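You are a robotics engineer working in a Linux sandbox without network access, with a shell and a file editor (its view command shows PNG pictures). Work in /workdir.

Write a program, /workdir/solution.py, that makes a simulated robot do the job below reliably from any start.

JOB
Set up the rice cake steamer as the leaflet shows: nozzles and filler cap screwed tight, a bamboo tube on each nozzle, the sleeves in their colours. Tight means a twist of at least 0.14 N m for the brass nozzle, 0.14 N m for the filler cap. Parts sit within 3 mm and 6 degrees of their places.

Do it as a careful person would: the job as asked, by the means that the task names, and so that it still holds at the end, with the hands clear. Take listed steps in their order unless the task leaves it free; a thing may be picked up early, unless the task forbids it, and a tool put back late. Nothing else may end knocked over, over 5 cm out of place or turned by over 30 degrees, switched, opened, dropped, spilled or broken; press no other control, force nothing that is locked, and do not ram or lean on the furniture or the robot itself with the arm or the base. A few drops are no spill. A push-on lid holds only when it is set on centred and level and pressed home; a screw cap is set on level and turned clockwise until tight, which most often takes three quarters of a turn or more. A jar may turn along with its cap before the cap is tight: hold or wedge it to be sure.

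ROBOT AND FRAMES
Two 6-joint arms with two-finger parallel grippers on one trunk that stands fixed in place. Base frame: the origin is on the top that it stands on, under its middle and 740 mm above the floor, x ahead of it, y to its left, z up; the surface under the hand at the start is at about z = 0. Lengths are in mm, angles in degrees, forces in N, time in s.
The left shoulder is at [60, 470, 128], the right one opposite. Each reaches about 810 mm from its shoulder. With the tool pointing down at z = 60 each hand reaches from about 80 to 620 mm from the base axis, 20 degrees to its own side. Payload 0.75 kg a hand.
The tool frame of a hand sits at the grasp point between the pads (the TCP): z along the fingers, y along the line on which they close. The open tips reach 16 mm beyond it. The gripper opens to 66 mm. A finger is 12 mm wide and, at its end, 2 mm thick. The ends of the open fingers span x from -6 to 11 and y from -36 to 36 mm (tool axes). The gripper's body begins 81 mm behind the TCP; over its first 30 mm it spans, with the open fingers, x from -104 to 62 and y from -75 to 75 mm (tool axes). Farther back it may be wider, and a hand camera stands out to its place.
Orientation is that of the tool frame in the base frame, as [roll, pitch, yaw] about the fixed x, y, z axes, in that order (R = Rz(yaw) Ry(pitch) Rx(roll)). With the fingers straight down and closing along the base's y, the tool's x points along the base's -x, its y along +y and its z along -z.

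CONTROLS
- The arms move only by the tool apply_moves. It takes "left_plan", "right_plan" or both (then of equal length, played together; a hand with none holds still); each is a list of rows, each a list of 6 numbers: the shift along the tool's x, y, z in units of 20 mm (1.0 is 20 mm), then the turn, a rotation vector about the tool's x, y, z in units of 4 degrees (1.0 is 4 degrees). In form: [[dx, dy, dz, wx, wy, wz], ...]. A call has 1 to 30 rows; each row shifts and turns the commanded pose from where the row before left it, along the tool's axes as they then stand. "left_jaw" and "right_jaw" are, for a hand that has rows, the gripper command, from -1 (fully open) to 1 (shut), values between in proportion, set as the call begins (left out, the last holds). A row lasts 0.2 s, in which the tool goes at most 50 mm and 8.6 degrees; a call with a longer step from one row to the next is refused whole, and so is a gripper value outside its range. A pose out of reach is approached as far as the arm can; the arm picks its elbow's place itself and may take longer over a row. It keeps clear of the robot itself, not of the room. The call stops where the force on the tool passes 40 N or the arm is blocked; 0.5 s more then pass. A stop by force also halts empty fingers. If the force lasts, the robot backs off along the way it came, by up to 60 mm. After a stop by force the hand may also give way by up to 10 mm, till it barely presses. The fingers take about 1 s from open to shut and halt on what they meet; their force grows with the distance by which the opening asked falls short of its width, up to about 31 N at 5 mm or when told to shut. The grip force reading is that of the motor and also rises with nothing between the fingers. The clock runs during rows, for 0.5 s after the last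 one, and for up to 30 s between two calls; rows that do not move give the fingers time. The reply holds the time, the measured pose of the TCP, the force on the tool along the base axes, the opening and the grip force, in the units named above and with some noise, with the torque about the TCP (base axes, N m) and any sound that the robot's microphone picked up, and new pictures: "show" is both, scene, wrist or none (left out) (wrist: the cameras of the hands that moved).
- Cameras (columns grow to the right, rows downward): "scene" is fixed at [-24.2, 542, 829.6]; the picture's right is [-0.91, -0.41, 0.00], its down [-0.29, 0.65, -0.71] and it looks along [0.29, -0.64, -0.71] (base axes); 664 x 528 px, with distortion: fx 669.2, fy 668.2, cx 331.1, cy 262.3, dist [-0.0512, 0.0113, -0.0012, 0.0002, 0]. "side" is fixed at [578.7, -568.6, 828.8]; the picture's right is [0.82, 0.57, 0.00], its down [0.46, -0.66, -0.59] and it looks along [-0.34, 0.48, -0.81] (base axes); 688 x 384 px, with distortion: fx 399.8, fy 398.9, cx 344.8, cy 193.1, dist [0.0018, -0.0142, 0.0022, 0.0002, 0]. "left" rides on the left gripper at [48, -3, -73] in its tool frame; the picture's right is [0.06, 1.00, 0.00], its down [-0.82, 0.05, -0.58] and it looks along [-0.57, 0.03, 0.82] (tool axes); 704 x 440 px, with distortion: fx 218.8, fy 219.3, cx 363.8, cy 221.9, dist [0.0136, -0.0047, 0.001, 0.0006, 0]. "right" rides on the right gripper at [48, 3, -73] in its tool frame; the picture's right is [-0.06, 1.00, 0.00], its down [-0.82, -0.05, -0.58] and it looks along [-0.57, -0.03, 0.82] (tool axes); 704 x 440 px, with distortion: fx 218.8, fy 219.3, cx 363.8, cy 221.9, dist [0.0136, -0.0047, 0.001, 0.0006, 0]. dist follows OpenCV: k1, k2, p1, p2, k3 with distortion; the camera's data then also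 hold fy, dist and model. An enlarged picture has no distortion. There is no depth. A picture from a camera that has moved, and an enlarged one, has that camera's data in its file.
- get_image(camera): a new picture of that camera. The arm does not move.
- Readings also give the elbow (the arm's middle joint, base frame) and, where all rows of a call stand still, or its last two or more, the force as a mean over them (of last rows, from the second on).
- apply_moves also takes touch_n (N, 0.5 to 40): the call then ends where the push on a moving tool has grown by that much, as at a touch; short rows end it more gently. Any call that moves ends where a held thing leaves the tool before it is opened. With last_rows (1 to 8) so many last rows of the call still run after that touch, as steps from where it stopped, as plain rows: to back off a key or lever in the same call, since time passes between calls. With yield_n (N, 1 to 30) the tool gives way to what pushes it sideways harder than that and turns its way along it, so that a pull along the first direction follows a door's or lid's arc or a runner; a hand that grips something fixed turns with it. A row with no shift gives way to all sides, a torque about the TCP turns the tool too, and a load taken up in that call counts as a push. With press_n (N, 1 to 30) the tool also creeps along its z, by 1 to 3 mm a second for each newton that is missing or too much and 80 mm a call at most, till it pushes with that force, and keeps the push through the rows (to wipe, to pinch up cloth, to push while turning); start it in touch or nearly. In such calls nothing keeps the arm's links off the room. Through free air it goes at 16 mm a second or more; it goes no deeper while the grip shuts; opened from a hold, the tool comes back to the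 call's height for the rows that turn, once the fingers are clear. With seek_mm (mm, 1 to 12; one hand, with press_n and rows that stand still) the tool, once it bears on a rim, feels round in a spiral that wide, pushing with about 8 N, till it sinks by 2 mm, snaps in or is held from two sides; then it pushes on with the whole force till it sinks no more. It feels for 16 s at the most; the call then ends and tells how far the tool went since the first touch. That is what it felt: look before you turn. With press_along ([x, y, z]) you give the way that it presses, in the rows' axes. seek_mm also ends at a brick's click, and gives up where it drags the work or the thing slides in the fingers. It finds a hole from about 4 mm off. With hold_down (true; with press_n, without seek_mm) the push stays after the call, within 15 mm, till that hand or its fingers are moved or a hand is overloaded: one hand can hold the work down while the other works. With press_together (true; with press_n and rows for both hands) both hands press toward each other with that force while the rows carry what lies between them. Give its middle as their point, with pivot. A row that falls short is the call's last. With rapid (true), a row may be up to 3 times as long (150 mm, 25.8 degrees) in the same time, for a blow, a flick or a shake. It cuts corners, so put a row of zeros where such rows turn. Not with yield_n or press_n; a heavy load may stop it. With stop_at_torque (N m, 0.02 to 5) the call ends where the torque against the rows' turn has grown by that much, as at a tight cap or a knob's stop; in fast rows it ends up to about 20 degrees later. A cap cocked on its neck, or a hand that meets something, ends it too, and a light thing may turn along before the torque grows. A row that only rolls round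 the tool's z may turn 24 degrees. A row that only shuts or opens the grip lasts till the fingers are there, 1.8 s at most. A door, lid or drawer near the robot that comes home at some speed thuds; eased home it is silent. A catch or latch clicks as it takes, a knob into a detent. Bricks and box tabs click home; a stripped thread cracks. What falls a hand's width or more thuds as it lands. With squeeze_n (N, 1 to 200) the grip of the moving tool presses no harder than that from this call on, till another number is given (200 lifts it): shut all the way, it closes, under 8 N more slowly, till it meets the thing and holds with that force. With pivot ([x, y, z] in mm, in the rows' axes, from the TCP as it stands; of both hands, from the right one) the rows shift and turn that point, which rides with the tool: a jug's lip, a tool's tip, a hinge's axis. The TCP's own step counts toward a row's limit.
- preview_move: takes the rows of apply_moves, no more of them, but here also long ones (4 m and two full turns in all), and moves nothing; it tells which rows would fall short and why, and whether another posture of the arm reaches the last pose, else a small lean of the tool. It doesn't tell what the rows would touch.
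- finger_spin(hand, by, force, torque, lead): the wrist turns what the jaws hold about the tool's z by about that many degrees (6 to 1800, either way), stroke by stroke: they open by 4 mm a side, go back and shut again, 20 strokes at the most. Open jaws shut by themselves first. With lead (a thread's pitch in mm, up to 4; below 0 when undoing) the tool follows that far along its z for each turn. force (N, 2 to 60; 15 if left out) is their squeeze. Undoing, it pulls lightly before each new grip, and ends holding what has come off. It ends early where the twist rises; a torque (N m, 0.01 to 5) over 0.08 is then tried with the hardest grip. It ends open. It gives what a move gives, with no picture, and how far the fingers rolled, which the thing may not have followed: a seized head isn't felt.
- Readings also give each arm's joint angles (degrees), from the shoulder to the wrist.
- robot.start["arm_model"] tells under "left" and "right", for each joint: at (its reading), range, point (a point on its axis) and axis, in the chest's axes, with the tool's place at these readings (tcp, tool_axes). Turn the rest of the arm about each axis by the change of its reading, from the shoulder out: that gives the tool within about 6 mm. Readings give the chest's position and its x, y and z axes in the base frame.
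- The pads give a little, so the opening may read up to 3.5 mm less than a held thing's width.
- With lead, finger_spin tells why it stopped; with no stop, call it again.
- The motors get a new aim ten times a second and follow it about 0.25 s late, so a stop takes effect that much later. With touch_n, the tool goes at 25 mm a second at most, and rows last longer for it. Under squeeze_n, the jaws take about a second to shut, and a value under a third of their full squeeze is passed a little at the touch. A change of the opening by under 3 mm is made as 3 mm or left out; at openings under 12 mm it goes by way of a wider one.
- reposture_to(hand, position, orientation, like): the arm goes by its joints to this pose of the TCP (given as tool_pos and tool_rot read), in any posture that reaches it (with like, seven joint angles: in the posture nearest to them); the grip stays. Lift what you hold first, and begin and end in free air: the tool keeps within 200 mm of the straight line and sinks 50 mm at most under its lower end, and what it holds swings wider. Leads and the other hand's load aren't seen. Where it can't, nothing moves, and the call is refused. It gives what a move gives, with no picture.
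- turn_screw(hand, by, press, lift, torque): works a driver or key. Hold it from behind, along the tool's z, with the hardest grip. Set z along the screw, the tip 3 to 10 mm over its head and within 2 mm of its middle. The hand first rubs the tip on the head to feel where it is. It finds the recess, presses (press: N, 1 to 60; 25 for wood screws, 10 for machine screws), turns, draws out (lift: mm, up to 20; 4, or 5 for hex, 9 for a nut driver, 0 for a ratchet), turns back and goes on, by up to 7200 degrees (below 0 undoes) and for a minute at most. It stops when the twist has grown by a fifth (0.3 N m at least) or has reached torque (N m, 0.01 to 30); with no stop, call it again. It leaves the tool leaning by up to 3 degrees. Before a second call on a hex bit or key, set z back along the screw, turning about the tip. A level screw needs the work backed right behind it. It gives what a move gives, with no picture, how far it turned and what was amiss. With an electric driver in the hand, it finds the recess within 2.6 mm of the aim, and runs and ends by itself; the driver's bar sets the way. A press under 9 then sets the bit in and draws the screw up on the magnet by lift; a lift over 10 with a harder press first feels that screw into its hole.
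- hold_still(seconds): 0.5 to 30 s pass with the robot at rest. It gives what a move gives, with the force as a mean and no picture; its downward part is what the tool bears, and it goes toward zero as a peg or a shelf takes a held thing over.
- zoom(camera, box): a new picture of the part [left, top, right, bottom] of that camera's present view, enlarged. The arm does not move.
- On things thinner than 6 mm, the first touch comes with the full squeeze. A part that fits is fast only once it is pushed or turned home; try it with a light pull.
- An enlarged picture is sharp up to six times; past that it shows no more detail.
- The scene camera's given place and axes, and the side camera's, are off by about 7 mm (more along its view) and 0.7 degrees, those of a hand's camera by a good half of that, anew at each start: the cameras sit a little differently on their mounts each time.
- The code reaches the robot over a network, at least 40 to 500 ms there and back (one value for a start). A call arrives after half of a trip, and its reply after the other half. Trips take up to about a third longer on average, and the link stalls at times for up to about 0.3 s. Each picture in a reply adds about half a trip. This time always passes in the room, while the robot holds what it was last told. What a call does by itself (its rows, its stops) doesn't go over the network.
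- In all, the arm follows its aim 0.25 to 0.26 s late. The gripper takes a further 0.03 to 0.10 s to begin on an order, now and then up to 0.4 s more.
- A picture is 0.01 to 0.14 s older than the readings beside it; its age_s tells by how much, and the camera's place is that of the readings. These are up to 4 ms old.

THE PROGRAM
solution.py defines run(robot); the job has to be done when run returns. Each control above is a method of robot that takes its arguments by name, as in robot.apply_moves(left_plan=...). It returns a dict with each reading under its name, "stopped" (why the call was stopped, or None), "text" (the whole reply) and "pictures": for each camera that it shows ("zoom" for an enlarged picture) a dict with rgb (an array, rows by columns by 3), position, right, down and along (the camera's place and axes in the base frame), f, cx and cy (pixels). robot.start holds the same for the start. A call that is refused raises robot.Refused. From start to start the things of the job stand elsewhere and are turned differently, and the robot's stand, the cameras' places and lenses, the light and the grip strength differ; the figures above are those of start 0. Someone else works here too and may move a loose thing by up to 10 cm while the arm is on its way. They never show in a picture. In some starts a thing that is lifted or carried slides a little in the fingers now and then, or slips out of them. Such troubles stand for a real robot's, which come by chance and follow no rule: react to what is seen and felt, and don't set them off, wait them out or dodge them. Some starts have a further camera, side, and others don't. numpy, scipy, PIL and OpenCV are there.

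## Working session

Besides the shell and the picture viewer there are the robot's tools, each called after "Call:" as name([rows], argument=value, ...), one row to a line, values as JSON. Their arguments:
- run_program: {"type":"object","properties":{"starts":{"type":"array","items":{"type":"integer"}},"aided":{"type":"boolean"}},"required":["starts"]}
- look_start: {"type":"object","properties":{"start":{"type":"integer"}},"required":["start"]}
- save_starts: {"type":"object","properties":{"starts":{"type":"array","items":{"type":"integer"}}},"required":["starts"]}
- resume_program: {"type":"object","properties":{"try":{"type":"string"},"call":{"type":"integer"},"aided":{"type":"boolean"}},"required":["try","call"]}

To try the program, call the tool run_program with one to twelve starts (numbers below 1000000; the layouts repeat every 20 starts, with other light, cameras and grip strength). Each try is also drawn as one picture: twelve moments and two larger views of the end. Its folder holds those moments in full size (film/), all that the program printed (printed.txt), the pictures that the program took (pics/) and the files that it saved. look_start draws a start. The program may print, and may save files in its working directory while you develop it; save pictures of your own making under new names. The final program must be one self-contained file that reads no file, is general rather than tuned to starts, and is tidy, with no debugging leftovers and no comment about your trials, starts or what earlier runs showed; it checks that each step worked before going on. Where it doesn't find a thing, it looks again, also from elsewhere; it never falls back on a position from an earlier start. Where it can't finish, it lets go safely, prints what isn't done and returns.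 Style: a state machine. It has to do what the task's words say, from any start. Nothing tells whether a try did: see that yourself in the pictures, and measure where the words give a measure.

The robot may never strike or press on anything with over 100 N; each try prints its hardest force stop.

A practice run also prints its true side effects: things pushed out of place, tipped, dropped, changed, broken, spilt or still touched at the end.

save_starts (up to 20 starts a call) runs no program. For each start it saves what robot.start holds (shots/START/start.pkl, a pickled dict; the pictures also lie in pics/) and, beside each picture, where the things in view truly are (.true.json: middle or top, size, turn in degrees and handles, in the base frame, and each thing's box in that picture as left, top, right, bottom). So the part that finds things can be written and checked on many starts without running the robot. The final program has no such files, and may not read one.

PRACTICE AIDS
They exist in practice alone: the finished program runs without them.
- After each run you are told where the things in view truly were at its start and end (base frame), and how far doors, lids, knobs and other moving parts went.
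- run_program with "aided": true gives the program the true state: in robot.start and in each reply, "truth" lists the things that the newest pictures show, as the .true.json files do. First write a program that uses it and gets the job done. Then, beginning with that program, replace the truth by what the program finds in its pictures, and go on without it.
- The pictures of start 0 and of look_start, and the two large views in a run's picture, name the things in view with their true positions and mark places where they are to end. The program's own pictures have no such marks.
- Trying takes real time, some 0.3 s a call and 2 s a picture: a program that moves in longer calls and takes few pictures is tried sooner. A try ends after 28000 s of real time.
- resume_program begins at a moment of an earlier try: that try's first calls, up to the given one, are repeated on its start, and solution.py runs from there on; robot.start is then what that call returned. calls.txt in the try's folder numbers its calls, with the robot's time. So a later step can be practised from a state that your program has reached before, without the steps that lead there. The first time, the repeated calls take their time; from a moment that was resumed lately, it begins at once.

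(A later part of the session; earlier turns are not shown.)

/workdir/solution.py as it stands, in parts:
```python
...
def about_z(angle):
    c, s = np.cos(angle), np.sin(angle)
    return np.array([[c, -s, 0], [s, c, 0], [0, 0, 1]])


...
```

Call:
run_program(starts=[900,901,902,903,905,906,907,908,909,910,911,913])

```text
start 900: the program ran to its end; ended at 1126 s after 708 calls; force stops 0; side effects: none; picture: runs/030_start900/film.png
truly, at the start (base frame, mm): steamer boiler middle [351.0, -104.0, 45.0], turned -89.0 degrees; bamboo tube middle [61.0, -337.0, 55.0], turned -66.0 degrees; red rattan sleeve middle [360.0, -305.0, 24.0], turned -95.0 degrees; bamboo tube middle [353.0, -384.0, 59.0], turned -95.0 degrees; yellow rattan sleeve middle [450.0, -312.0, 24.0], turned -95.0 degrees; bamboo tube middle [443.0, -392.0, 59.0], turned -95.0 degrees; green rattan sleeve middle [271.0, -297.0, 24.0], turned -95.0 degrees; brass nozzle middle [285.0, 100.0, 22.0], turned -91.0 degrees; brass nozzle middle [336.0, 174.0, 22.0], turned -91.0 degrees; brass nozzle middle [395.0, 98.0, 22.0], turned -91.0 degrees; filler cap middle [441.0, 173.0, 14.0], turned -91.0 degrees; bamboo tray middle [357.0, -344.0, 9.0], turned -95.0 degrees; nozzle tray middle [356.0, 139.0, 7.0], turned -91.0 degrees; rice cake steamer leaflet middle [630.0, -137.0, 133.0], turned -92.0 degrees
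truly, at the end (base frame, mm): steamer boiler middle [351.0, -113.0, 45.0], turned -96.0 degrees; bamboo tube middle [359.0, -164.0, 148.0], turned 111.0 degrees; red rattan sleeve middle [371.0, -64.0, 150.0], turned -14.0 degrees; bamboo tube middle [370.0, -64.0, 148.0], turned -70.0 degrees; yellow rattan sleeve middle [402.0, -119.0, 150.0], turned -58.0 degrees; bamboo tube middle [403.0, -118.0, 148.0], turned -27.0 degrees; green rattan sleeve middle [359.0, -164.0, 150.0], turned -83.0 degrees; brass nozzle middle [359.0, -164.0, 96.0], turned -141.0 degrees; brass nozzle middle [370.0, -64.0, 96.0], turned -88.0 degrees; brass nozzle middle [403.0, -118.0, 96.0], turned 40.0 degrees; filler cap middle [304.0, -107.0, 88.0], turned 81.0 degrees; bamboo tray middle [357.0, -344.0, 9.0], turned -95.0 degrees; soy sauce cruet middle [400.0, 680.0, 171.0], turned -90.0 degrees; polvoron press leaflet middle [414.0, 780.0, 443.0], turned -90.0 degrees; nozzle tray middle [356.0, 139.0, 7.0], turned -91.0 degrees
Setback: the tube slid in the fingers
The steamer is set up: least twist read 0.29 N m, worst misfit 31% of what is allowed.

start 901: the program ran to its end; ended at 1009 s after 627 calls; force stops 0; side effects: none; picture: runs/030_start901/film.png
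truly, at the start (base frame, mm): steamer boiler middle [305.0, -51.0, 45.0], turned -91.0 degrees; bamboo tube middle [142.0, -340.0, 55.0], turned 44.0 degrees; red rattan sleeve middle [320.0, -261.0, 24.0], turned -87.0 degrees; bamboo tube middle [324.0, -341.0, 59.0], turned -87.0 degrees; yellow rattan sleeve middle [409.0, -255.0, 24.0], turned -87.0 degrees; bamboo tube middle [414.0, -335.0, 59.0], turned -87.0 degrees; green rattan sleeve middle [132.0, -236.0, 20.0], turned 54.0 degrees; brass nozzle middle [223.0, 180.0, 22.0], turned -103.0 degrees; brass nozzle middle [288.0, 242.0, 22.0], turned -103.0 degrees; brass nozzle middle [330.0, 156.0, 22.0], turned -103.0 degrees; filler cap middle [390.0, 219.0, 14.0], turned -103.0 degrees; bamboo tray middle [322.0, -301.0, 9.0], turned -87.0 degrees; nozzle tray middle [300.0, 204.0, 7.0], turned -103.0 degrees; rice cake steamer leaflet middle [580.0, -55.0, 133.0], turned -90.0 degrees
truly, at the end (base frame, mm): steamer boiler middle [304.0, -53.0, 45.0], turned -98.0 degrees; bamboo tube middle [310.0, -105.0, 148.0], turned -84.0 degrees; red rattan sleeve middle [325.0, -6.0, 150.0], turned -52.0 degrees; bamboo tube middle [324.0, -5.0, 148.0], turned -51.0 degrees; yellow rattan sleeve middle [356.0, -61.0, 150.0], turned -48.0 degrees; bamboo tube middle [355.0, -61.0, 148.0], turned -39.0 degrees; green rattan sleeve middle [310.0, -105.0, 150.0], turned 33.0 degrees; brass nozzle middle [310.0, -105.0, 96.0], turned 57.0 degrees; brass nozzle middle [355.0, -60.0, 96.0], turned -52.0 degrees; brass nozzle middle [324.0, -5.0, 96.0], turned 35.0 degrees; filler cap middle [256.0, -47.0, 88.0], turned 11.0 degrees; bamboo tray middle [322.0, -301.0, 9.0], turned -87.0 degrees; nozzle tray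 middle [300.0, 203.0, 7.0], turned -103.0 degrees
The steamer is set up: least twist read 0.28 N m, worst misfit 31% of what is allowed.

start 902: the program ran to its end; ended at 943 s after 575 calls; force stops 1, the hardest at 40 N; side effects: none; picture: runs/030_start902/film.png
truly, at the start (base frame, mm): steamer boiler middle [266.0, 55.0, 45.0], turned -90.0 degrees; bamboo tube middle [218.0, -267.0, 59.0], turned -139.0 degrees; red rattan sleeve middle [313.0, -158.0, 24.0], turned -89.0 degrees; bamboo tube middle [314.0, -238.0, 59.0], turned -89.0 degrees; yellow rattan sleeve middle [403.0, -157.0, 24.0], turned -89.0 degrees; bamboo tube middle [404.0, -237.0, 59.0], turned -89.0 degrees; green rattan sleeve middle [134.0, -279.0, 20.0], turned 132.0 degrees; brass nozzle middle [210.0, 265.0, 22.0], turned -96.0 degrees; brass nozzle middle [268.0, 335.0, 22.0], turned -96.0 degrees; brass nozzle middle [320.0, 254.0, 22.0], turned -96.0 degrees; filler cap middle [372.0, 323.0, 14.0], turned -96.0 degrees; bamboo tray middle [314.0, -198.0, 9.0], turned -89.0 degrees; nozzle tray middle [284.0, 298.0, 7.0], turned -96.0 degrees; rice cake steamer leaflet middle [567.0, -7.0, 133.0], turned -90.0 degrees
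truly, at the end (base frame, mm): steamer boiler middle [265.0, 57.0, 45.0], turned -91.0 degrees; bamboo tube middle [279.0, 107.0, 149.0], turned -158.0 degrees; red rattan sleeve middle [279.0, 107.0, 150.0], turned -90.0 degrees; bamboo tube middle [316.0, 56.0, 148.0], turned -26.0 degrees; yellow rattan sleeve middle [316.0, 56.0, 150.0], turned -45.0 degrees; bamboo tube middle [278.0, 7.0, 148.0], turned -76.0 degrees; green rattan sleeve middle [277.0, 7.0, 150.0], turned 47.0 degrees; brass nozzle middle [317.0, 57.0, 96.0], turned 39.0 degrees; brass nozzle middle [278.0, 7.0, 96.0], turned 16.0 degrees; brass nozzle middle [279.0, 107.0, 96.0], turned 38.0 degrees; filler cap middle [217.0, 58.0, 88.0], turned 12.0 degrees; nozzle tray middle [284.0, 298.0, 7.0], turned -96.0 degrees; bamboo tray middle [313.0, -198.0, 9.0], turned -89.0 degrees; chilli pot lid middle [350.0, -795.0, 132.0], turned -90.0 degrees
Setback: the red sleeve is not home
The steamer is set up: least twist read 0.31 N m, worst misfit 28% of what is allowed.

start 903: the program ran to its end; ended at 1119 s after 577 calls; force stops 0; side effects: none; picture: runs/030_start903/film.png
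truly, at the start (base frame, mm): steamer boiler middle [248.0, -5.0, 45.0], turned -92.0 degrees; bamboo tube middle [198.0, -281.0, 59.0], turned -129.0 degrees; red rattan sleeve middle [255.0, -213.0, 24.0], turned -88.0 degrees; bamboo tube middle [257.0, -293.0, 59.0], turned -88.0 degrees; yellow rattan sleeve middle [345.0, -210.0, 24.0], turned -88.0 degrees; bamboo tube middle [347.0, -290.0, 59.0], turned -88.0 degrees; green rattan sleeve middle [56.0, -234.0, 20.0], turned 63.0 degrees; brass nozzle middle [168.0, 209.0, 22.0], turned -95.0 degrees; brass nozzle middle [224.0, 279.0, 22.0], turned -95.0 degrees; brass nozzle middle [277.0, 199.0, 22.0], turned -95.0 degrees; filler cap middle [329.0, 270.0, 14.0], turned -95.0 degrees; bamboo tray middle [256.0, -253.0, 9.0], turned -88.0 degrees; nozzle tray middle [241.0, 243.0, 7.0], turned -95.0 degrees; rice cake steamer leaflet middle [531.0, 22.0, 133.0], turned -93.0 degrees
truly, at the end (base frame, mm): steamer boiler middle [247.0, 0.0, 45.0], turned -91.0 degrees; bamboo tube middle [299.0, -1.0, 148.0], turned -26.0 degrees; red rattan sleeve middle [262.0, 51.0, 150.0], turned -60.0 degrees; bamboo tube middle [260.0, -50.0, 148.0], turned -88.0 degrees; yellow rattan sleeve middle [299.0, 0.0, 150.0], turned -59.0 degrees; bamboo tube middle [261.0, 50.0, 148.0], turned -46.0 degrees; green rattan sleeve middle [260.0, -50.0, 150.0], turned 32.0 degrees; brass nozzle middle [260.0, -50.0, 96.0], turned 56.0 degrees; brass nozzle middle [261.0, 50.0, 96.0], turned 40.0 degrees; brass nozzle middle [299.0, -1.0, 96.0], turned 47.0 degrees; filler cap middle [199.0, 1.0, 88.0], turned 16.0 degrees; bamboo tray middle [256.0, -253.0, 9.0], turned -88.0 degrees; nozzle tray middle [241.0,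 243.0, 7.0], turned -95.0 degrees
The steamer is set up: least twist read 0.27 N m, worst misfit 42% of what is allowed.

start 905: the program ran to its end; ended at 1069 s after 687 calls; force stops 0; side effects: none; picture: runs/030_start905/film.png
truly, at the start (base frame, mm): steamer boiler middle [316.0, -59.0, 45.0], turned -88.0 degrees; bamboo tube middle [283.0, -288.0, 59.0], turned -147.0 degrees; red rattan sleeve middle [355.0, -250.0, 24.0], turned -90.0 degrees; bamboo tube middle [355.0, -330.0, 59.0], turned -90.0 degrees; yellow rattan sleeve middle [445.0, -250.0, 24.0], turned -90.0 degrees; bamboo tube middle [445.0, -330.0, 59.0], turned -90.0 degrees; green rattan sleeve middle [191.0, -248.0, 20.0], turned 115.0 degrees; brass nozzle middle [261.0, 171.0, 22.0], turned -102.0 degrees; brass nozzle middle [326.0, 234.0, 22.0], turned -102.0 degrees; brass nozzle middle [369.0, 149.0, 22.0], turned -102.0 degrees; filler cap middle [429.0, 213.0, 14.0], turned -102.0 degrees; nozzle tray middle [338.0, 196.0, 7.0], turned -102.0 degrees; bamboo tray middle [355.0, -290.0, 9.0], turned -90.0 degrees; rice cake steamer leaflet middle [616.0, -48.0, 133.0], turned -91.0 degrees
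truly, at the end (base frame, mm): steamer boiler middle [315.0, -58.0, 45.0], turned -85.0 degrees; bamboo tube middle [324.0, -7.0, 148.0], turned -98.0 degrees; red rattan sleeve middle [324.0, -8.0, 150.0], turned -160.0 degrees; bamboo tube middle [367.0, -53.0, 148.0], turned -55.0 degrees; yellow rattan sleeve middle [367.0, -53.0, 150.0], turned -54.0 degrees; bamboo tube middle [333.0, -107.0, 148.0], turned -85.0 degrees; green rattan sleeve middle [334.0, -107.0, 150.0], turned 120.0 degrees; brass nozzle middle [324.0, -7.0, 96.0], turned 34.0 degrees; brass nozzle middle [367.0, -53.0, 96.0], turned -73.0 degrees; brass nozzle middle [333.0, -107.0, 96.0], turned 46.0 degrees; filler cap middle [267.0, -63.0, 88.0], turned 25.0 degrees; bamboo tray middle [355.0, -290.0, 9.0], turned -90.0 degrees; soy sauce cruet middle [400.0, 730.0, 171.0], turned -90.0 degrees; nozzle tray middle [338.0, 196.0, 7.0], turned -102.0 degrees
Setback: the nozzle is not where it was
Setback: the tube is not home
The steamer is set up: least twist read 0.27 N m, worst misfit 16% of what is allowed.

start 906: the program ran to its end; ended at 1049 s after 618 calls; force stops 0; side effects: none; picture: runs/030_start906/film.png
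truly, at the start (base frame, mm): steamer boiler middle [262.0, -60.0, 45.0], turned -17.0 degrees; bamboo tube middle [228.0, -315.0, 59.0], turned -78.0 degrees; red rattan sleeve middle [294.0, -245.0, 24.0], turned -91.0 degrees; bamboo tube middle [294.0, -325.0, 59.0], turned -91.0 degrees; yellow rattan sleeve middle [384.0, -246.0, 24.0], turned -91.0 degrees; bamboo tube middle [384.0, -326.0, 59.0], turned -91.0 degrees; green rattan sleeve middle [134.0, -263.0, 20.0], turned 72.0 degrees; brass nozzle middle [228.0, 153.0, 22.0], turned -98.0 degrees; brass nozzle middle [287.0, 220.0, 22.0], turned -98.0 degrees; brass nozzle middle [337.0, 138.0, 22.0], turned -98.0 degrees; filler cap middle [391.0, 206.0, 14.0], turned -98.0 degrees; bamboo tray middle [294.0, -285.0, 9.0], turned -91.0 degrees; nozzle tray middle [302.0, 183.0, 7.0], turned -98.0 degrees; rice cake steamer leaflet middle [579.0, -26.0, 133.0], turned -89.0 degrees
truly, at the end (base frame, mm): steamer boiler middle [262.0, -59.0, 45.0], turned -17.0 degrees; bamboo tube middle [315.0, -61.0, 148.0], turned 10.0 degrees; red rattan sleeve middle [219.0, -31.0, 150.0], turned -108.0 degrees; bamboo tube middle [219.0, -32.0, 148.0], turned -86.0 degrees; yellow rattan sleeve middle [278.0, -9.0, 150.0], turned -78.0 degrees; bamboo tube middle [278.0, -9.0, 148.0], turned -49.0 degrees; green rattan sleeve middle [315.0, -62.0, 150.0], turned 91.0 degrees; brass nozzle middle [278.0, -10.0, 96.0], turned 51.0 degrees; brass nozzle middle [218.0, -32.0, 96.0], turned 25.0 degrees; brass nozzle middle [314.0, -61.0, 96.0], turned 49.0 degrees; filler cap middle [248.0, -105.0, 88.0], turned 44.0 degrees; bamboo tray middle [294.0, -285.0, 9.0], turned -91.0 degrees; nozzle tray middle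 [302.0, 183.0, 7.0], turned -98.0 degrees; polvoron press leaflet middle [364.0, 830.0, 443.0], turned -90.0 degrees
Setback: the tube slid in the fingers
The steamer is set up: least twist read 0.28 N m, worst misfit 32% of what is allowed.

start 907: the program ran to its end; ended at 1133 s after 710 calls; force stops 0; side effects: none; picture: runs/030_start907/film.png
truly, at the start (base frame, mm): steamer boiler middle [382.0, -54.0, 45.0], turned -87.0 degrees; bamboo tube middle [296.0, -293.0, 59.0], turned 175.0 degrees; red rattan sleeve middle [358.0, -257.0, 24.0], turned -89.0 degrees; bamboo tube middle [359.0, -337.0, 59.0], turned -89.0 degrees; yellow rattan sleeve middle [448.0, -256.0, 24.0], turned -89.0 degrees; bamboo tube middle [449.0, -336.0, 59.0], turned -89.0 degrees; green rattan sleeve middle [182.0, -331.0, 20.0], turned -130.0 degrees; brass nozzle middle [263.0, 171.0, 22.0], turned -98.0 degrees; brass nozzle middle [322.0, 239.0, 22.0], turned -98.0 degrees; brass nozzle middle [372.0, 156.0, 22.0], turned -98.0 degrees; filler cap middle [427.0, 224.0, 14.0], turned -98.0 degrees; bamboo tray middle [358.0, -297.0, 9.0], turned -89.0 degrees; nozzle tray middle [338.0, 201.0, 7.0], turned -98.0 degrees; rice cake steamer leaflet middle [630.0, -6.0, 133.0], turned -87.0 degrees
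truly, at the end (base frame, mm): steamer boiler middle [363.0, -77.0, 45.0], turned -79.0 degrees; bamboo tube middle [366.0, -25.0, 148.0], turned -131.0 degrees; red rattan sleeve middle [367.0, -24.0, 150.0], turned -138.0 degrees; bamboo tube middle [414.0, -66.0, 148.0], turned -35.0 degrees; yellow rattan sleeve middle [415.0, -66.0, 150.0], turned -62.0 degrees; bamboo tube middle [387.0, -123.0, 148.0], turned -78.0 degrees; green rattan sleeve middle [387.0, -123.0, 150.0], turned -165.0 degrees; brass nozzle middle [386.0, -124.0, 96.0], turned -8.0 degrees; brass nozzle middle [366.0, -25.0, 96.0], turned -146.0 degrees; brass nozzle middle [414.0, -67.0, 96.0], turned -111.0 degrees; filler cap middle [316.0, -87.0, 88.0], turned 77.0 degrees; bamboo tray middle [358.0, -297.0, 9.0], turned -89.0 degrees; nozzle tray middle [338.0, 202.0, 7.0], turned -98.0 degrees; soy sauce cruet middle [400.0, 730.0, 171.0], turned -90.0 degrees
Setback: the cap is not where it was
Setback: the nozzle is not where it was
The steamer is set up: least twist read 0.28 N m, worst misfit 52% of what is allowed.

start 908: the program ran to its end; ended at 1000 s after 567 calls; force stops 0; side effects: none; picture: runs/030_start908/film.png
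truly, at the start (base frame, mm): steamer boiler middle [342.0, 61.0, 45.0], turned -177.0 degrees; bamboo tube middle [116.0, -159.0, 55.0], turned -21.0 degrees; red rattan sleeve middle [366.0, -162.0, 24.0], turned -86.0 degrees; bamboo tube middle [371.0, -242.0, 59.0], turned -86.0 degrees; yellow rattan sleeve middle [456.0, -156.0, 24.0], turned -86.0 degrees; bamboo tube middle [461.0, -236.0, 59.0], turned -86.0 degrees; green rattan sleeve middle [158.0, -243.0, 20.0], turned 132.0 degrees; brass nozzle middle [278.0, 239.0, 22.0], turned -93.0 degrees; brass nozzle middle [332.0, 311.0, 22.0], turned -93.0 degrees; brass nozzle middle [388.0, 233.0, 22.0], turned -93.0 degrees; filler cap middle [437.0, 305.0, 14.0], turned -93.0 degrees; bamboo tray middle [369.0, -202.0, 9.0], turned -86.0 degrees; nozzle tray middle [350.0, 275.0, 7.0], turned -93.0 degrees; rice cake steamer leaflet middle [640.0, 39.0, 133.0], turned -90.0 degrees
truly, at the end (base frame, mm): steamer boiler middle [334.0, 68.0, 45.0], turned -179.0 degrees; bamboo tube middle [385.0, 55.0, 148.0], turned 17.0 degrees; red rattan sleeve middle [385.0, 55.0, 150.0], turned -10.0 degrees; bamboo tube middle [284.0, 53.0, 148.0], turned -68.0 degrees; yellow rattan sleeve middle [335.0, 15.0, 150.0], turned -42.0 degrees; bamboo tube middle [334.0, 16.0, 148.0], turned -39.0 degrees; green rattan sleeve middle [284.0, 53.0, 150.0], turned 44.0 degrees; brass nozzle middle [384.0, 55.0, 96.0], turned 40.0 degrees; brass nozzle middle [335.0, 16.0, 96.0], turned 5.0 degrees; brass nozzle middle [284.0, 53.0, 96.0], turned 22.0 degrees; filler cap middle [333.0, 116.0, 88.0], turned 26.0 degrees; nozzle tray middle [350.0, 275.0, 7.0], turned -93.0 degrees; bamboo tray middle [369.0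, -202.0, 9.0], turned -86.0 degrees
The steamer is set up: least twist read 0.28 N m, worst misfit 22% of what is allowed.

start 909: the program ran to its end; ended at 894 s after 559 calls; force stops 0; side effects: none; picture: runs/030_start909/film.png
truly, at the start (base frame, mm): steamer boiler middle [203.0, -16.0, 45.0], turned -171.0 degrees; bamboo tube middle [82.0, -310.0, 55.0], turned -107.0 degrees; red rattan sleeve middle [255.0, -200.0, 24.0], turned -90.0 degrees; bamboo tube middle [255.0, -280.0, 59.0], turned -90.0 degrees; yellow rattan sleeve middle [345.0, -200.0, 24.0], turned -90.0 degrees; bamboo tube middle [345.0, -280.0, 59.0], turned -90.0 degrees; green rattan sleeve middle [91.0, -231.0, 20.0], turned -3.0 degrees; brass nozzle middle [185.0, 185.0, 22.0], turned -94.0 degrees; brass nozzle middle [240.0, 257.0, 22.0], turned -94.0 degrees; brass nozzle middle [294.0, 178.0, 22.0], turned -94.0 degrees; filler cap middle [344.0, 249.0, 14.0], turned -94.0 degrees; bamboo tray middle [255.0, -240.0, 9.0], turned -90.0 degrees; rice cake steamer leaflet middle [520.0, -76.0, 133.0], turned -91.0 degrees; nozzle tray middle [257.0, 220.0, 7.0], turned -94.0 degrees
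truly, at the end (base frame, mm): steamer boiler middle [201.0, -14.0, 45.0], turned -173.0 degrees; bamboo tube middle [207.0, -65.0, 148.0], turned 154.0 degrees; red rattan sleeve middle [253.0, -21.0, 150.0], turned -84.0 degrees; bamboo tube middle [153.0, -33.0, 148.0], turned -66.0 degrees; yellow rattan sleeve middle [207.0, -64.0, 150.0], turned -39.0 degrees; bamboo tube middle [253.0, -21.0, 148.0], turned -56.0 degrees; green rattan sleeve middle [152.0, -32.0, 150.0], turned 47.0 degrees; brass nozzle middle [252.0, -21.0, 96.0], turned 29.0 degrees; brass nozzle middle [207.0, -65.0, 96.0], turned 35.0 degrees; brass nozzle middle [153.0, -33.0, 96.0], turned 28.0 degrees; filler cap middle [195.0, 34.0, 88.0], turned 15.0 degrees; bamboo tray middle [255.0, -240.0, 9.0], turned -90.0 degrees; nozzle tray middle [257.0, 220.0, 7.0], turned -94.0 degrees
The steamer is set up: least twist read 0.28 N m, worst misfit 51% of what is allowed.

start 910: the program ran to its end; ended at 1024 s after 594 calls; force stops 0; side effects: none; picture: runs/030_start910/film.png
truly, at the start (base frame, mm): steamer boiler middle [229.0, -6.0, 45.0], turned -91.0 degrees; bamboo tube middle [184.0, -296.0, 59.0], turned 100.0 degrees; red rattan sleeve middle [255.0, -200.0, 24.0], turned -90.0 degrees; bamboo tube middle [255.0, -280.0, 59.0], turned -90.0 degrees; yellow rattan sleeve middle [345.0, -200.0, 24.0], turned -90.0 degrees; bamboo tube middle [345.0, -280.0, 59.0], turned -90.0 degrees; green rattan sleeve middle [85.0, -212.0, 20.0], turned -20.0 degrees; brass nozzle middle [187.0, 189.0, 22.0], turned -79.0 degrees; brass nozzle middle [221.0, 272.0, 22.0], turned -79.0 degrees; brass nozzle middle [295.0, 210.0, 22.0], turned -79.0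 degrees; filler cap middle [324.0, 292.0, 14.0], turned -79.0 degrees; rice cake steamer leaflet middle [530.0, 14.0, 133.0], turned -86.0 degrees; nozzle tray middle [248.0, 241.0, 7.0], turned -79.0 degrees; bamboo tray middle [255.0, -240.0, 9.0], turned -90.0 degrees
truly, at the end (base frame, mm): steamer boiler middle [228.0, -2.0, 45.0], turned -91.0 degrees; bamboo tube middle [281.0, -2.0, 148.0], turned -144.0 degrees; red rattan sleeve middle [244.0, 49.0, 150.0], turned -77.0 degrees; bamboo tube middle [241.0, -52.0, 148.0], turned -89.0 degrees; yellow rattan sleeve middle [281.0, -3.0, 150.0], turned -61.0 degrees; bamboo tube middle [243.0, 49.0, 148.0], turned -49.0 degrees; green rattan sleeve middle [242.0, -52.0, 150.0], turned -51.0 degrees; brass nozzle middle [280.0, -3.0, 96.0], turned 62.0 degrees; brass nozzle middle [241.0, -52.0, 96.0], turned 51.0 degrees; brass nozzle middle [243.0, 48.0, 96.0], turned 56.0 degrees; filler cap middle [180.0, -1.0, 88.0], turned 34.0 degrees; nozzle tray middle [248.0, 241.0, 7.0], turned -79.0 degrees; bamboo tray middle [254.0, -240.0, 9.0], turned -90.0 degrees
Setback: the tube slid in the fingers
Setback: the tube slid in the fingers
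The steamer is set up: least twist read 0.28 N m, worst misfit 39% of what is allowed.

start 911: the program ran to its end; ended at 1095 s after 647 calls; force stops 0; side effects: none; picture: runs/030_start911/film.png
truly, at the start (base frame, mm): steamer boiler middle [331.0, -6.0, 45.0], turned 167.0 degrees; bamboo tube middle [263.0, -268.0, 59.0], turned -90.0 degrees; red rattan sleeve middle [353.0, -188.0, 24.0], turned -90.0 degrees; bamboo tube middle [353.0, -268.0, 59.0], turned -90.0 degrees; yellow rattan sleeve middle [443.0, -188.0, 24.0], turned -90.0 degrees; bamboo tube middle [443.0, -268.0, 59.0], turned -90.0 degrees; green rattan sleeve middle [125.0, -274.0, 20.0], turned 0.0 degrees; brass nozzle middle [262.0, 189.0, 22.0], turned -90.0 degrees; brass nozzle middle [312.0, 264.0, 22.0], turned -90.0 degrees; brass nozzle middle [372.0, 189.0, 22.0], turned -90.0 degrees; filler cap middle [417.0, 264.0, 14.0], turned -90.0 degrees; nozzle tray middle [332.0, 229.0, 7.0], turned -90.0 degrees; bamboo tray middle [353.0, -228.0, 9.0], turned -90.0 degrees; rice cake steamer leaflet middle [620.0, -3.0, 133.0], turned -87.0 degrees
truly, at the end (base frame, mm): steamer boiler middle [331.0, -8.0, 45.0], turned 165.0 degrees; bamboo tube middle [375.0, -34.0, 148.0], turned -78.0 degrees; red rattan sleeve middle [375.0, -34.0, 150.0], turned -120.0 degrees; bamboo tube middle [279.0, -8.0, 148.0], turned -63.0 degrees; yellow rattan sleeve middle [316.0, -58.0, 150.0], turned -44.0 degrees; bamboo tube middle [317.0, -58.0, 148.0], turned -46.0 degrees; green rattan sleeve middle [279.0, -7.0, 150.0], turned 0.0 degrees; brass nozzle middle [376.0, -35.0, 96.0], turned -87.0 degrees; brass nozzle middle [317.0, -59.0, 96.0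], turned 123.0 degrees; brass nozzle middle [279.0, -8.0, 96.0], turned 44.0 degrees; filler cap middle [343.0, 38.0, 88.0], turned 26.0 degrees; nozzle tray middle [332.0, 229.0, 7.0], turned -90.0 degrees; bamboo tray middle [353.0, -228.0, 9.0], turned -90.0 degrees
Setback: the nozzle slid in the fingers
Setback: the nozzle slid in the fingers
The steamer is set up: least twist read 0.27 N m, worst misfit 21% of what is allowed.

start 913: the program ran to its end; ended at 936 s after 560 calls; force stops 0; side effects: none; picture: runs/030_start913/film.png
truly, at the start (base frame, mm): steamer boiler middle [334.0, 40.0, 45.0], turned -176.0 degrees; bamboo tube middle [181.0, -251.0, 55.0], turned 72.0 degrees; red rattan sleeve middle [363.0, -161.0, 24.0], turned -90.0 degrees; bamboo tube middle [363.0, -241.0, 59.0], turned -90.0 degrees; yellow rattan sleeve middle [453.0, -161.0, 24.0], turned -90.0 degrees; bamboo tube middle [453.0, -241.0, 59.0], turned -90.0 degrees; green rattan sleeve middle [256.0, -174.0, 24.0], turned 21.0 degrees; brass nozzle middle [271.0, 267.0, 22.0], turned -95.0 degrees; brass nozzle middle [327.0, 338.0, 22.0], turned -95.0 degrees; brass nozzle middle [381.0, 258.0, 22.0], turned -95.0 degrees; filler cap middle [432.0, 329.0, 14.0], turned -95.0 degrees; bamboo tray middle [363.0, -201.0, 9.0], turned -90.0 degrees; nozzle tray middle [344.0, 301.0, 7.0], turned -95.0 degrees; rice cake steamer leaflet middle [640.0, 19.0, 133.0], turned -90.0 degrees
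truly, at the end (base frame, mm): steamer boiler middle [334.0, 41.0, 45.0], turned -176.0 degrees; bamboo tube middle [338.0, -10.0, 148.0], turned 60.0 degrees; red rattan sleeve middle [386.0, 33.0, 150.0], turned -131.0 degrees; bamboo tube middle [385.0, 32.0, 148.0], turned -87.0 degrees; yellow rattan sleeve middle [338.0, -9.0, 150.0], turned -41.0 degrees; bamboo tube middle [285.0, 24.0, 148.0], turned -71.0 degrees; green rattan sleeve middle [286.0, 24.0, 150.0], turned 24.0 degrees; brass nozzle middle [338.0, -10.0, 96.0], turned 48.0 degrees; brass nozzle middle [385.0, 32.0, 96.0], turned 31.0 degrees; brass nozzle middle [285.0, 24.0, 96.0], turned 6.0 degrees; filler cap middle [330.0, 89.0, 88.0], turned 23.0 degrees; nozzle tray middle [344.0, 301.0, 7.0], turned -95.0 degrees; bamboo tray middle [363.0, -201.0, 9.0], turned -90.0 degrees
The steamer is set up: least twist read 0.27 N m, worst misfit 66% of what is allowed.
```

```bash
cd /workdir; cmp solution.py solution030.py && echo same; ls runs/030_start902; cat runs/030_start902/printed.txt; grep -n -i "stop" runs/030_start902/calls.txt | grep -v -i "stop_at_torque" | head; head -5 runs/030_start902/calls.txt
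```

```text
same
calls.txt
film
film.png
pics
printed.txt
solution.py
Setback: the red sleeve is not home
The steamer is set up: least twist read 0.31 N m, worst misfit 28% of what is allowed.
1 2.3 s apply_moves
2 4.0 s apply_moves
3 4.1 s get_image
4 5.4 s zoom
5 8.3 s apply_moves
```

View /workdir/runs/030_start902/film.png

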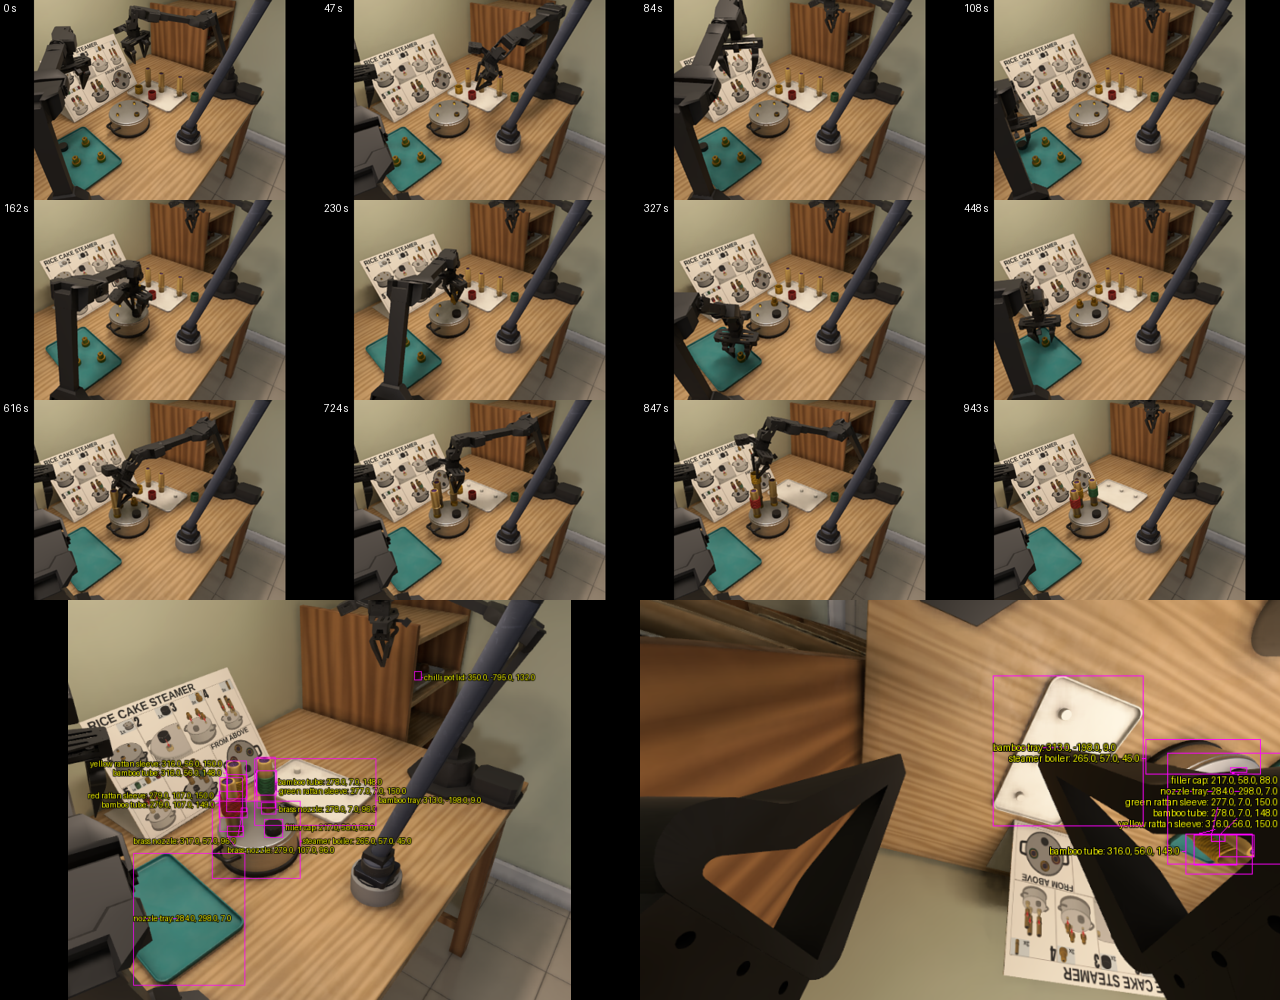

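```bash
cd /workdir; cat > dev/check030.py <<'EOF'
import numpy as np, sys
sys.path.insert(0, '/workdir')
import solution as S
# start: boiler0 (x,y,yaw), boiler1, cap, nozzles, tubes, red, yellow, green
D = {
900: ((351,-104,-89),(351,-113,-96),(304,-107,88),[(359,-164,96),(370,-64,96),(403,-118,96)],[(359,-164,148),(370,-64,148),(403,-118,148)],(371,-64,150),(402,-119,150),(359,-164,150)),
901: ((305,-51,-91),(304,-53,-98),(256,-47,88),[(310,-105,96),(355,-60,96),(324,-5,96)],[(310,-105,148),(324,-5,148),(355,-61,148)],(325,-6,150),(356,-61,150),(310,-105,150)),
902: ((266,55,-90),(265,57,-91),(217,58,88),[(317,57,96),(278,7,96),(279,107,96)],[(279,107,149),(316,56,148),(278,7,148)],(279,107,150),(316,56,150),(277,7,150)),
903: ((248,-5,-92),(247,0,-91),(199,1,88),[(260,-50,96),(261,50,96),(299,-1,96)],[(299,-1,148),(260,-50,148),(261,50,148)],(262,51,150),(299,0,150),(260,-50,150)),
905: ((316,-59,-88),(315,-58,-85),(267,-63,88),[(324,-7,96),(367,-53,96),(333,-107,96)],[(324,-7,148),(367,-53,148),(333,-107,148)],(324,-8,150),(367,-53,150),(334,-107,150)),
906: ((262,-60,-17),(262,-59,-17),(248,-105,88),[(278,-10,96),(218,-32,96),(314,-61,96)],[(315,-61,148),(219,-32,148),(278,-9,148)],(219,-31,150),(278,-9,150),(315,-62,150)),
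907: ((382,-54,-87),(363,-77,-79),(316,-87,88),[(386,-124,96),(366,-25,96),(414,-67,96)],[(366,-25,148),(414,-66,148),(387,-123,148)],(367,-24,150),(415,-66,150),(387,-123,150)),
908: ((342,61,-177),(334,68,-179),(333,116,88),[(384,55,96),(335,16,96),(284,53,96)],[(385,55,148),(284,53,148),(334,16,148)],(385,55,150),(335,15,150),(284,53,150)),
909: ((203,-16,-171),(201,-14,-173),(195,34,88),[(252,-21,96),(207,-65,96),(153,-33,96)],[(207,-65,148),(153,-33,148),(253,-21,148)],(253,-21,150),(207,-64,150),(152,-32,150)),
910: ((229,-6,-91),(228,-2,-91),(180,-1,88),[(280,-3,96),(241,-52,96),(243,48,96)],[(281,-2,148),(241,-52,148),(243,49,148)],(244,49,150),(281,-3,150),(242,-52,150)),
911: ((331,-6,167),(331,-8,165),(343,38,88),[(376,-35,96),(317,-59,96),(279,-8,96)],[(375,-34,148),(279,-8,148),(317,-58,148)],(375,-34,150),(316,-58,150),(279,-7,150)),
913: ((334,40,-176),(334,41,-176),(330,89,88),[(338,-10,96),(385,32,96),(285,24,96)],[(338,-10,148),(385,32,148),(285,24,148)],(386,33,150),(338,-9,150),(286,24,150)),
}
for k,(b0,b1,cap,noz,tub,*sl) in D.items():
    R = S.about_z((b1[2]+90)*S.DEG)
    sites = [(R@s)[:2]+b1[:2] for s in S.SITES]
    d = lambda p,i: np.linalg.norm(np.array(p[:2])-sites[i])
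    print(k, 'boiler moved %4.1f mm %2d deg'%(np.hypot(b1[0]-b0[0],b1[1]-b0[1]),abs(b1[2]-b0[2])), 'cap %.1f'%d(cap,3),
          'noz %.1f'%max(min(d(p,i) for p in noz) for i in range(3)), 'tube %.1f'%max(min(d(p,i) for p in tub) for i in range(3)),
          'sleeves r/y/g', ['%.1f'%d(p,i) for i,p in enumerate(sl)])
EOF
python3 dev/check030.py; grep -v "apply_moves$\|zoom$\|get_image$" runs/030_start902/calls.txt | head; grep -n "Blocked" solution.py; ls runs/030_start902/film
```

```text
900 boiler moved  9.0 mm  7 deg cap 1.3 noz 0.6 tube 0.6 sleeves r/y/g ['1.3', '1.0', '0.6']
901 boiler moved  2.2 mm  7 deg cap 0.8 noz 0.7 tube 1.0 sleeves r/y/g ['1.2', '0.8', '0.4']
902 boiler moved  2.2 mm  1 deg cap 0.2 noz 0.9 tube 1.1 sleeves r/y/g ['0.4', '1.1', '0.9']
903 boiler moved  5.1 mm  1 deg cap 0.2 noz 0.7 tube 0.7 sleeves r/y/g ['1.0', '0.9', '0.7']
905 boiler moved  1.4 mm  3 deg cap 0.8 noz 0.5 tube 0.5 sleeves r/y/g ['1.4', '0.5', '1.2']
906 boiler moved  1.0 mm  0 deg cap 0.1 noz 1.2 tube 1.4 sleeves r/y/g ['1.3', '0.8', '1.5']
907 boiler moved 29.8 mm  8 deg cap 0.9 noz 0.6 tube 1.4 sleeves r/y/g ['1.0', '1.3', '1.4']
908 boiler moved 10.6 mm  2 deg cap 0.2 noz 0.7 tube 0.9 sleeves r/y/g ['0.5', '0.9', '0.6']
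909 boiler moved  2.8 mm  2 deg cap 0.2 noz 0.8 tube 0.8 sleeves r/y/g ['0.4', '1.8', '1.7']
910 boiler moved  4.1 mm  0 deg cap 0.2 noz 0.7 tube 1.3 sleeves r/y/g ['1.8', '0.9', '1.5']
911 boiler moved  2.0 mm  2 deg cap 0.7 noz 0.9 tube 1.2 sleeves r/y/g ['1.2', '1.5', '1.0']
913 boiler moved  1.0 mm  0 deg cap 0.6 noz 1.1 tube 1.1 sleeves r/y/g ['2.1', '2.1', '1.3']
20:class Blocked(Setback):
681:            raise (Blocked if "force" in stopped else Setback)(f"the {self.name} arm {stopped.split(';')[0]}")
1605:        with suppress(Blocked):
00_0s.png
01_47s.png
02_84s.png
03_108s.png
04_162s.png
05_230s.png
06_327s.png
07_448s.png
08_616s.png
09_724s.png
10_847s.png
11_943s.png
```

```bash
cd /workdir; cat src/70_hands.py
```

```text
# ---------------------------------------------------------------- handling the parts

# How high above its foot a part is pinched, and how wide it is there.
HOLDS = {"cap": (12.0, 37.0), "nozzle": (10.5, 31.0), "tube": (45.0, 30.0), "sleeve": (30.0, 40.0),
         "stud": (84.5, 11.0), "neck": (84.5, 21.0)}
FALLEN_HOLDS = {"cap": [10.0], "nozzle": [10.5], "tube": [56.0, 20.0, 92.0], "sleeve": [20.0]}
TUBE_TOP_HOLD = 98.0
DEPTHS = {"cap": 4.0, "nozzle": 4.0, "tube": 4.0, "sleeve": 12.0}      # how far a part goes on by its own weight
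JAW_ROOM = 15.0
ROLL_RANGE = 162 * DEG
SNUG = 0.115            # N m as the wrist reads it, its own friction included
SURELY_TIGHT = 0.14 + 0.13
MOST_PUSH = 31.0        # N


def grip_for(kind, lean, height=None):
    """A part's pose in the tool frame when the tool leans by this much from the part's axis."""
    rotation = pointing(0, lean)
    return inverse(pose(rotation, UP * (height or HOLDS[kind][0]) - rotation @ PINCH))


def pinch_height(grip):
    return place(inverse(grip), PINCH)[2]


def is_like(grip, other, distance, angle):
    change = inverse(other) @ grip
    return np.linalg.norm(twist_of(change, UP * pinch_height(grip))[3:]) < distance and tilt(change) < angle


@dataclass
class Stance:
    """A way for an arm to hold a part at some place; the lower the cost the better."""
    cost: float
    frame: np.ndarray       # the part's pose, spun about its axis to suit the hand
    grip: np.ndarray

    @property
    def tool(self):
        return self.frame @ inverse(self.grip)


class Hands:
    """Takes parts, puts them down, and screws, pushes or slides them home."""

    def __init__(self, scene, eyes):
        self.scene, self.eyes = scene, eyes

    def stance(self, arm, part, frame, grip, rise, without=(), pushing=False):
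        """The best way to come straight down by rise to where the hand holds the part at this frame, or None."""
        clearance = self.scene.gauge(arm, HOLDS[part.kind][1] + JAW_ROOM, [part, *without], alone=True, floor=-5)
        stances = []
        for spin in np.arange(0, 360, 15) * DEG:
            spun = frame @ pose(about_z(spin))
            tool = spun @ inverse(grip)
            banked = abs(tool[2, 1])
            if banked > 0.3 or (place(tool, PALM_SPHERES[:, :3])[:, 2] < PALM_SPHERES[:, 3] + TRAY_TOP).any():
                continue
            postures = [arm.solve(shift(0, 0, z) @ tool) for z in np.linspace(0, rise, int(rise / 25) + 2)]
            if any(joints is None for joints in postures):
                continue
            gap = min(map(clearance, postures))
            if gap > 1.5:
                askew = np.sin(heading(tool @ pose(pointing(0).T)) - postures[0][0]) ** 2
                cost = max(map(strain, postures)) + 12 / gap + pushing * 2 * askew + 6 * banked + self.scene.whim()
                stances.append(Stance(cost, spun, grip))
        return min(stances, key=lambda stance: stance.cost, default=None)

    def approach(self, arm, part, stance):
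        """Brings the open fingers down around a part and shuts them."""
        clear = max(other.top for other in [part, *self.scene.mounted(part.site)]) - place(stance.tool, PINCH)[2] + 14

        def tool():
            return aligned(part.pose, stance.frame) @ inverse(stance.grip)

        self.scene.make_way(arm)
        self.scene.travel(arm, arm.above(stance.tool, clear + 35), opening=HOLDS[part.kind][1] + JAW_ROOM)
        if part.site is None:
            self.eyes.sight(arm, part, 22)
        arm.settle(shift(0, 0, clear) @ tool(), PINCH, 2.5)
        if part.site is None:
            self.eyes.sight(arm, part, 3)
        else:
            self.eyes.follow(arm, part)
        arm.glide(shift(0, 0, 7) @ tool(), 0.25)
        arm.settle(tool(), PINCH, 1.2, tries=3)
        self.grasp(arm, part, aligned(part.pose, stance.frame))

    @staticmethod
    def has_hold(arm):
        arm.set_jaws(0)
        return abs(arm.opening - HOLDS[arm.held.kind][1]) < 4

    def grasp(self, arm, part, frame):
        arm.held, part.grip = part, inverse(arm.tool) @ frame
        if not self.has_hold(arm):
            raise Setback(f"the fingers missed {part}")
        part.grip = inverse(arm.tool) @ frame
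        part.grip[1, 3] -= place(part.grip, UP * pinch_height(part.grip))[1]

    def lift(self, arm):
        tool = arm.tool
        for z in (4, 10, 18):
            arm.glide(shift(0, 0, z) @ tool, 0.1)
        arm.play([arm.above(tool, 45)], 0.3)

    def release(self, arm):
        part = arm.held
        part.pose, part.grip, arm.held = arm.tool @ part.grip, None, None
        arm.let_go(HOLDS[part.kind][1] + JAW_ROOM)

    def withdraw(self, arm):
        """Rises straight up till the hand, and what it holds, is clear."""
        clearance, tool = self.scene.gauge(arm), arm.tool
        postures = itertools.takewhile(lambda joints: joints is not None,
                                       (arm.solve(shift(0, 0, z) @ tool) for z in range(0, 150, 6)))
        rise = 6 * np.argmax([min(11, round(clearance(joints))) for joints in postures] or [0])
        if rise > 12:
            arm.glide(shift(0, 0, 8) @ tool)
        if rise:
            arm.glide(shift(0, 0, rise) @ tool, 0.3)

    def carry(self, arm, stance, rise):
        """Brings the held part over its place."""
        self.scene.make_way(arm)
        self.scene.travel(arm, arm.above(stance.tool, rise + 50), pace=0.7)

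    def check_grip(self, arm, stance):
        self.eyes.sight_held(arm)
        if not is_like(arm.held.grip, stance.grip, 5, 6 * DEG):
            raise Setback(f"{arm.held} slid in the fingers")

    def put_down(self, arm, stance):
        part, frame = arm.held, stance.frame
        self.check_grip(arm, stance)
        arm.glide(shift(0, 0, 22) @ frame @ inverse(part.grip), 0.3)
        self.check_grip(arm, stance)
        tool = frame @ inverse(part.grip)
        arm.settle(shift(0, 0, 6) @ tool, part.grip[:3, 3], 2.0)
        arm.glide(tool, 0.1)
        arm.glide(tool, 0.1, force=7.0)
        self.release(arm)
        part.pose = pose(None, (*part.pose[:2, 3], frame[2, 3]))
        self.withdraw(arm)

    def lay_down(self, arm):
        """Lowers the part, however it hangs, till it touches and lets go. It has to be looked for then."""
        part = arm.held
        with suppress(Setback):
            for _ in range(60):
                goal = shift(0, 0, -6) @ arm.tool
                arm.glide(goal, 0.1)
                if arm.miss(goal, PINCH)[2] > 3:
                    break
        self.release(arm)
        self.scene.forget(part)
        self.withdraw(arm)

    def enter(self, arm, stance):
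        """Lowers the held part along the seat's axis till its foot is past the rim of what it goes on."""
        part = arm.held
        rim, depth = RIMS[part.kind] - SEATS[part.kind], DEPTHS[part.kind]

        def tool(height):
            return stance.frame @ shift(0, 0, height) @ inverse(part.grip)

        arm.glide(tool(rim + 15), 0.3)
        self.check_grip(arm, stance)
        arm.glide(tool(rim + 8))
        arm.settle(tool(rim + 3), part.grip[:3, 3], 0.7)
        arm.glide(tool(rim - depth), 0.08)
        for sideways in [np.zeros(3), *1.5 * circle(6)]:
            arm.glide(shift(*sideways) @ tool(rim - depth), 0.08, force=4.0)
            if arm.miss(tool(rim - depth), part.grip[:3, 3])[2] < 0.6 * depth:
                return
        raise Setback(f"{part} did not go on")

    def regrip(self, arm, part):
        """Lets go of a part that is being screwed on, turns the wrist back, and grips the part squarely again."""
        self.leave(arm, part)
        grip = grip_for(part.kind, 0)
        if tilt(arm.tool @ grip) > 3 * DEG:
            arm.glide(aligned(part.pose, arm.tool @ grip) @ inverse(grip))
        arm.roll(-ROLL_RANGE - arm.joints[5], 24 * DEG)
        self.eyes.follow(arm, part)
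        frame = aligned(part.pose, arm.tool @ grip)
        arm.settle(frame @ inverse(grip), PINCH, 1.0, tries=3)
        self.grasp(arm, part, frame)

    def leave(self, arm, part):
        self.release(arm)
        part.pose = self.scene.boiler @ shift(*SITES[part.site] + UP * part.seat)

    def screw(self, arm, part):
        """Turns the held part, stroke by stroke, till it is tight."""
        if not is_like(part.grip, grip_for(part.kind, 0), 2.5, 2.5 * DEG):
            self.regrip(arm, part)
        part.twist = 0.0
        for _ in range(12):
            if arm.joints[5] > ROLL_RANGE - 25 * DEG:
                self.regrip(arm, part)
            arm.ease(5.0)
            start = arm.joints[5]
            if part.twist > SNUG or arm.roll(ROLL_RANGE - start, 12 * DEG, stop_at_torque=0.13) or arm.twist() > SNUG:
                part.twist = self.tighten(arm)
            part.seat = max(SEATS[part.kind], part.seat - THREAD_PITCH * (arm.joints[5] - start) / (2 * np.pi))
            if part.twist > SURELY_TIGHT:
                return self.leave(arm, part)
        raise Setback(f"{part} does not get tight")

    @staticmethod
    def tighten(arm):
        """Turns on in small steps till the part is tight, runs free, or the wrist is at its end. Returns the twist."""
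        twists, twist = [0.0, 0.0], 0.0
        while twist <= SURELY_TIGHT and arm.joints[5] < ROLL_RANGE + 6 * DEG:
            if len(twists) > (40 if twist > SNUG else 8):
                break
            arm.roll((1.5 if twists[-1] > 0.2 else 3.0) * DEG, 4 * DEG)
            twists.append(arm.twist())
            twist = np.median(twists[-3:])
        return twist

    def push(self, arm, part, seat):
        """Presses the held tube straight down with a growing force, till it goes no farther."""
        force, enough, still = 9.0, 22.0, 0
        with suppress(Blocked):
            for _ in range(30):
                height = place(inverse(seat), (arm.tool @ part.grip)[:3, 3])[2]
                goal = seat @ shift(0, 0, height) @ inverse(part.grip)
                arm.glide(goal, force=force)
                sunk = -arm.miss(goal, PINCH)[2]
                if sunk > 1 or height > 1.5 or part.fast:
                    enough = min(MOST_PUSH, max(enough, force + 6))
                still = still + 1 if sunk < 0.6 and force >= enough else 0
                if still == 2:
                    break
                force = min(enough, force + (3.0 if sunk < 2 else 1.0))
        self.leave_home(arm, part)

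    def straighten(self, arm, part, seat):
        """Brings the top of the held tube over its foot."""
        arm.settle(seat @ inverse(part.grip), PINCH, 0.6, tries=4)
        self.leave_home(arm, part)

    def slide(self, arm, part, seat):
        """Takes the held sleeve down its tube to the collar."""
        height = place(inverse(seat), (arm.tool @ part.grip)[:3, 3])[2]
        for z in np.linspace(height, 0, int(abs(height) / 15) + 2)[1:]:
            arm.glide(seat @ shift(0, 0, z) @ inverse(part.grip))
        arm.glide(seat @ inverse(part.grip), force=7.0)
        self.leave_home(arm, part)

    def leave_home(self, arm, part):
        part.seat = SEATS[part.kind]
        self.leave(arm, part)

    def tow(self, arm, way):
        """Pulls the boiler along the table by the held stud."""
        start = arm.tool
        for share in (0.3, 0.6, 1.0):
            arm.glide(shift(*way * share) @ start, 0.06)
        self.scene.move_boiler(shift(*(arm.tool - start)[:2, 3], 0) @ self.scene.boiler)
        self.release(arm)
        self.withdraw(arm)
```

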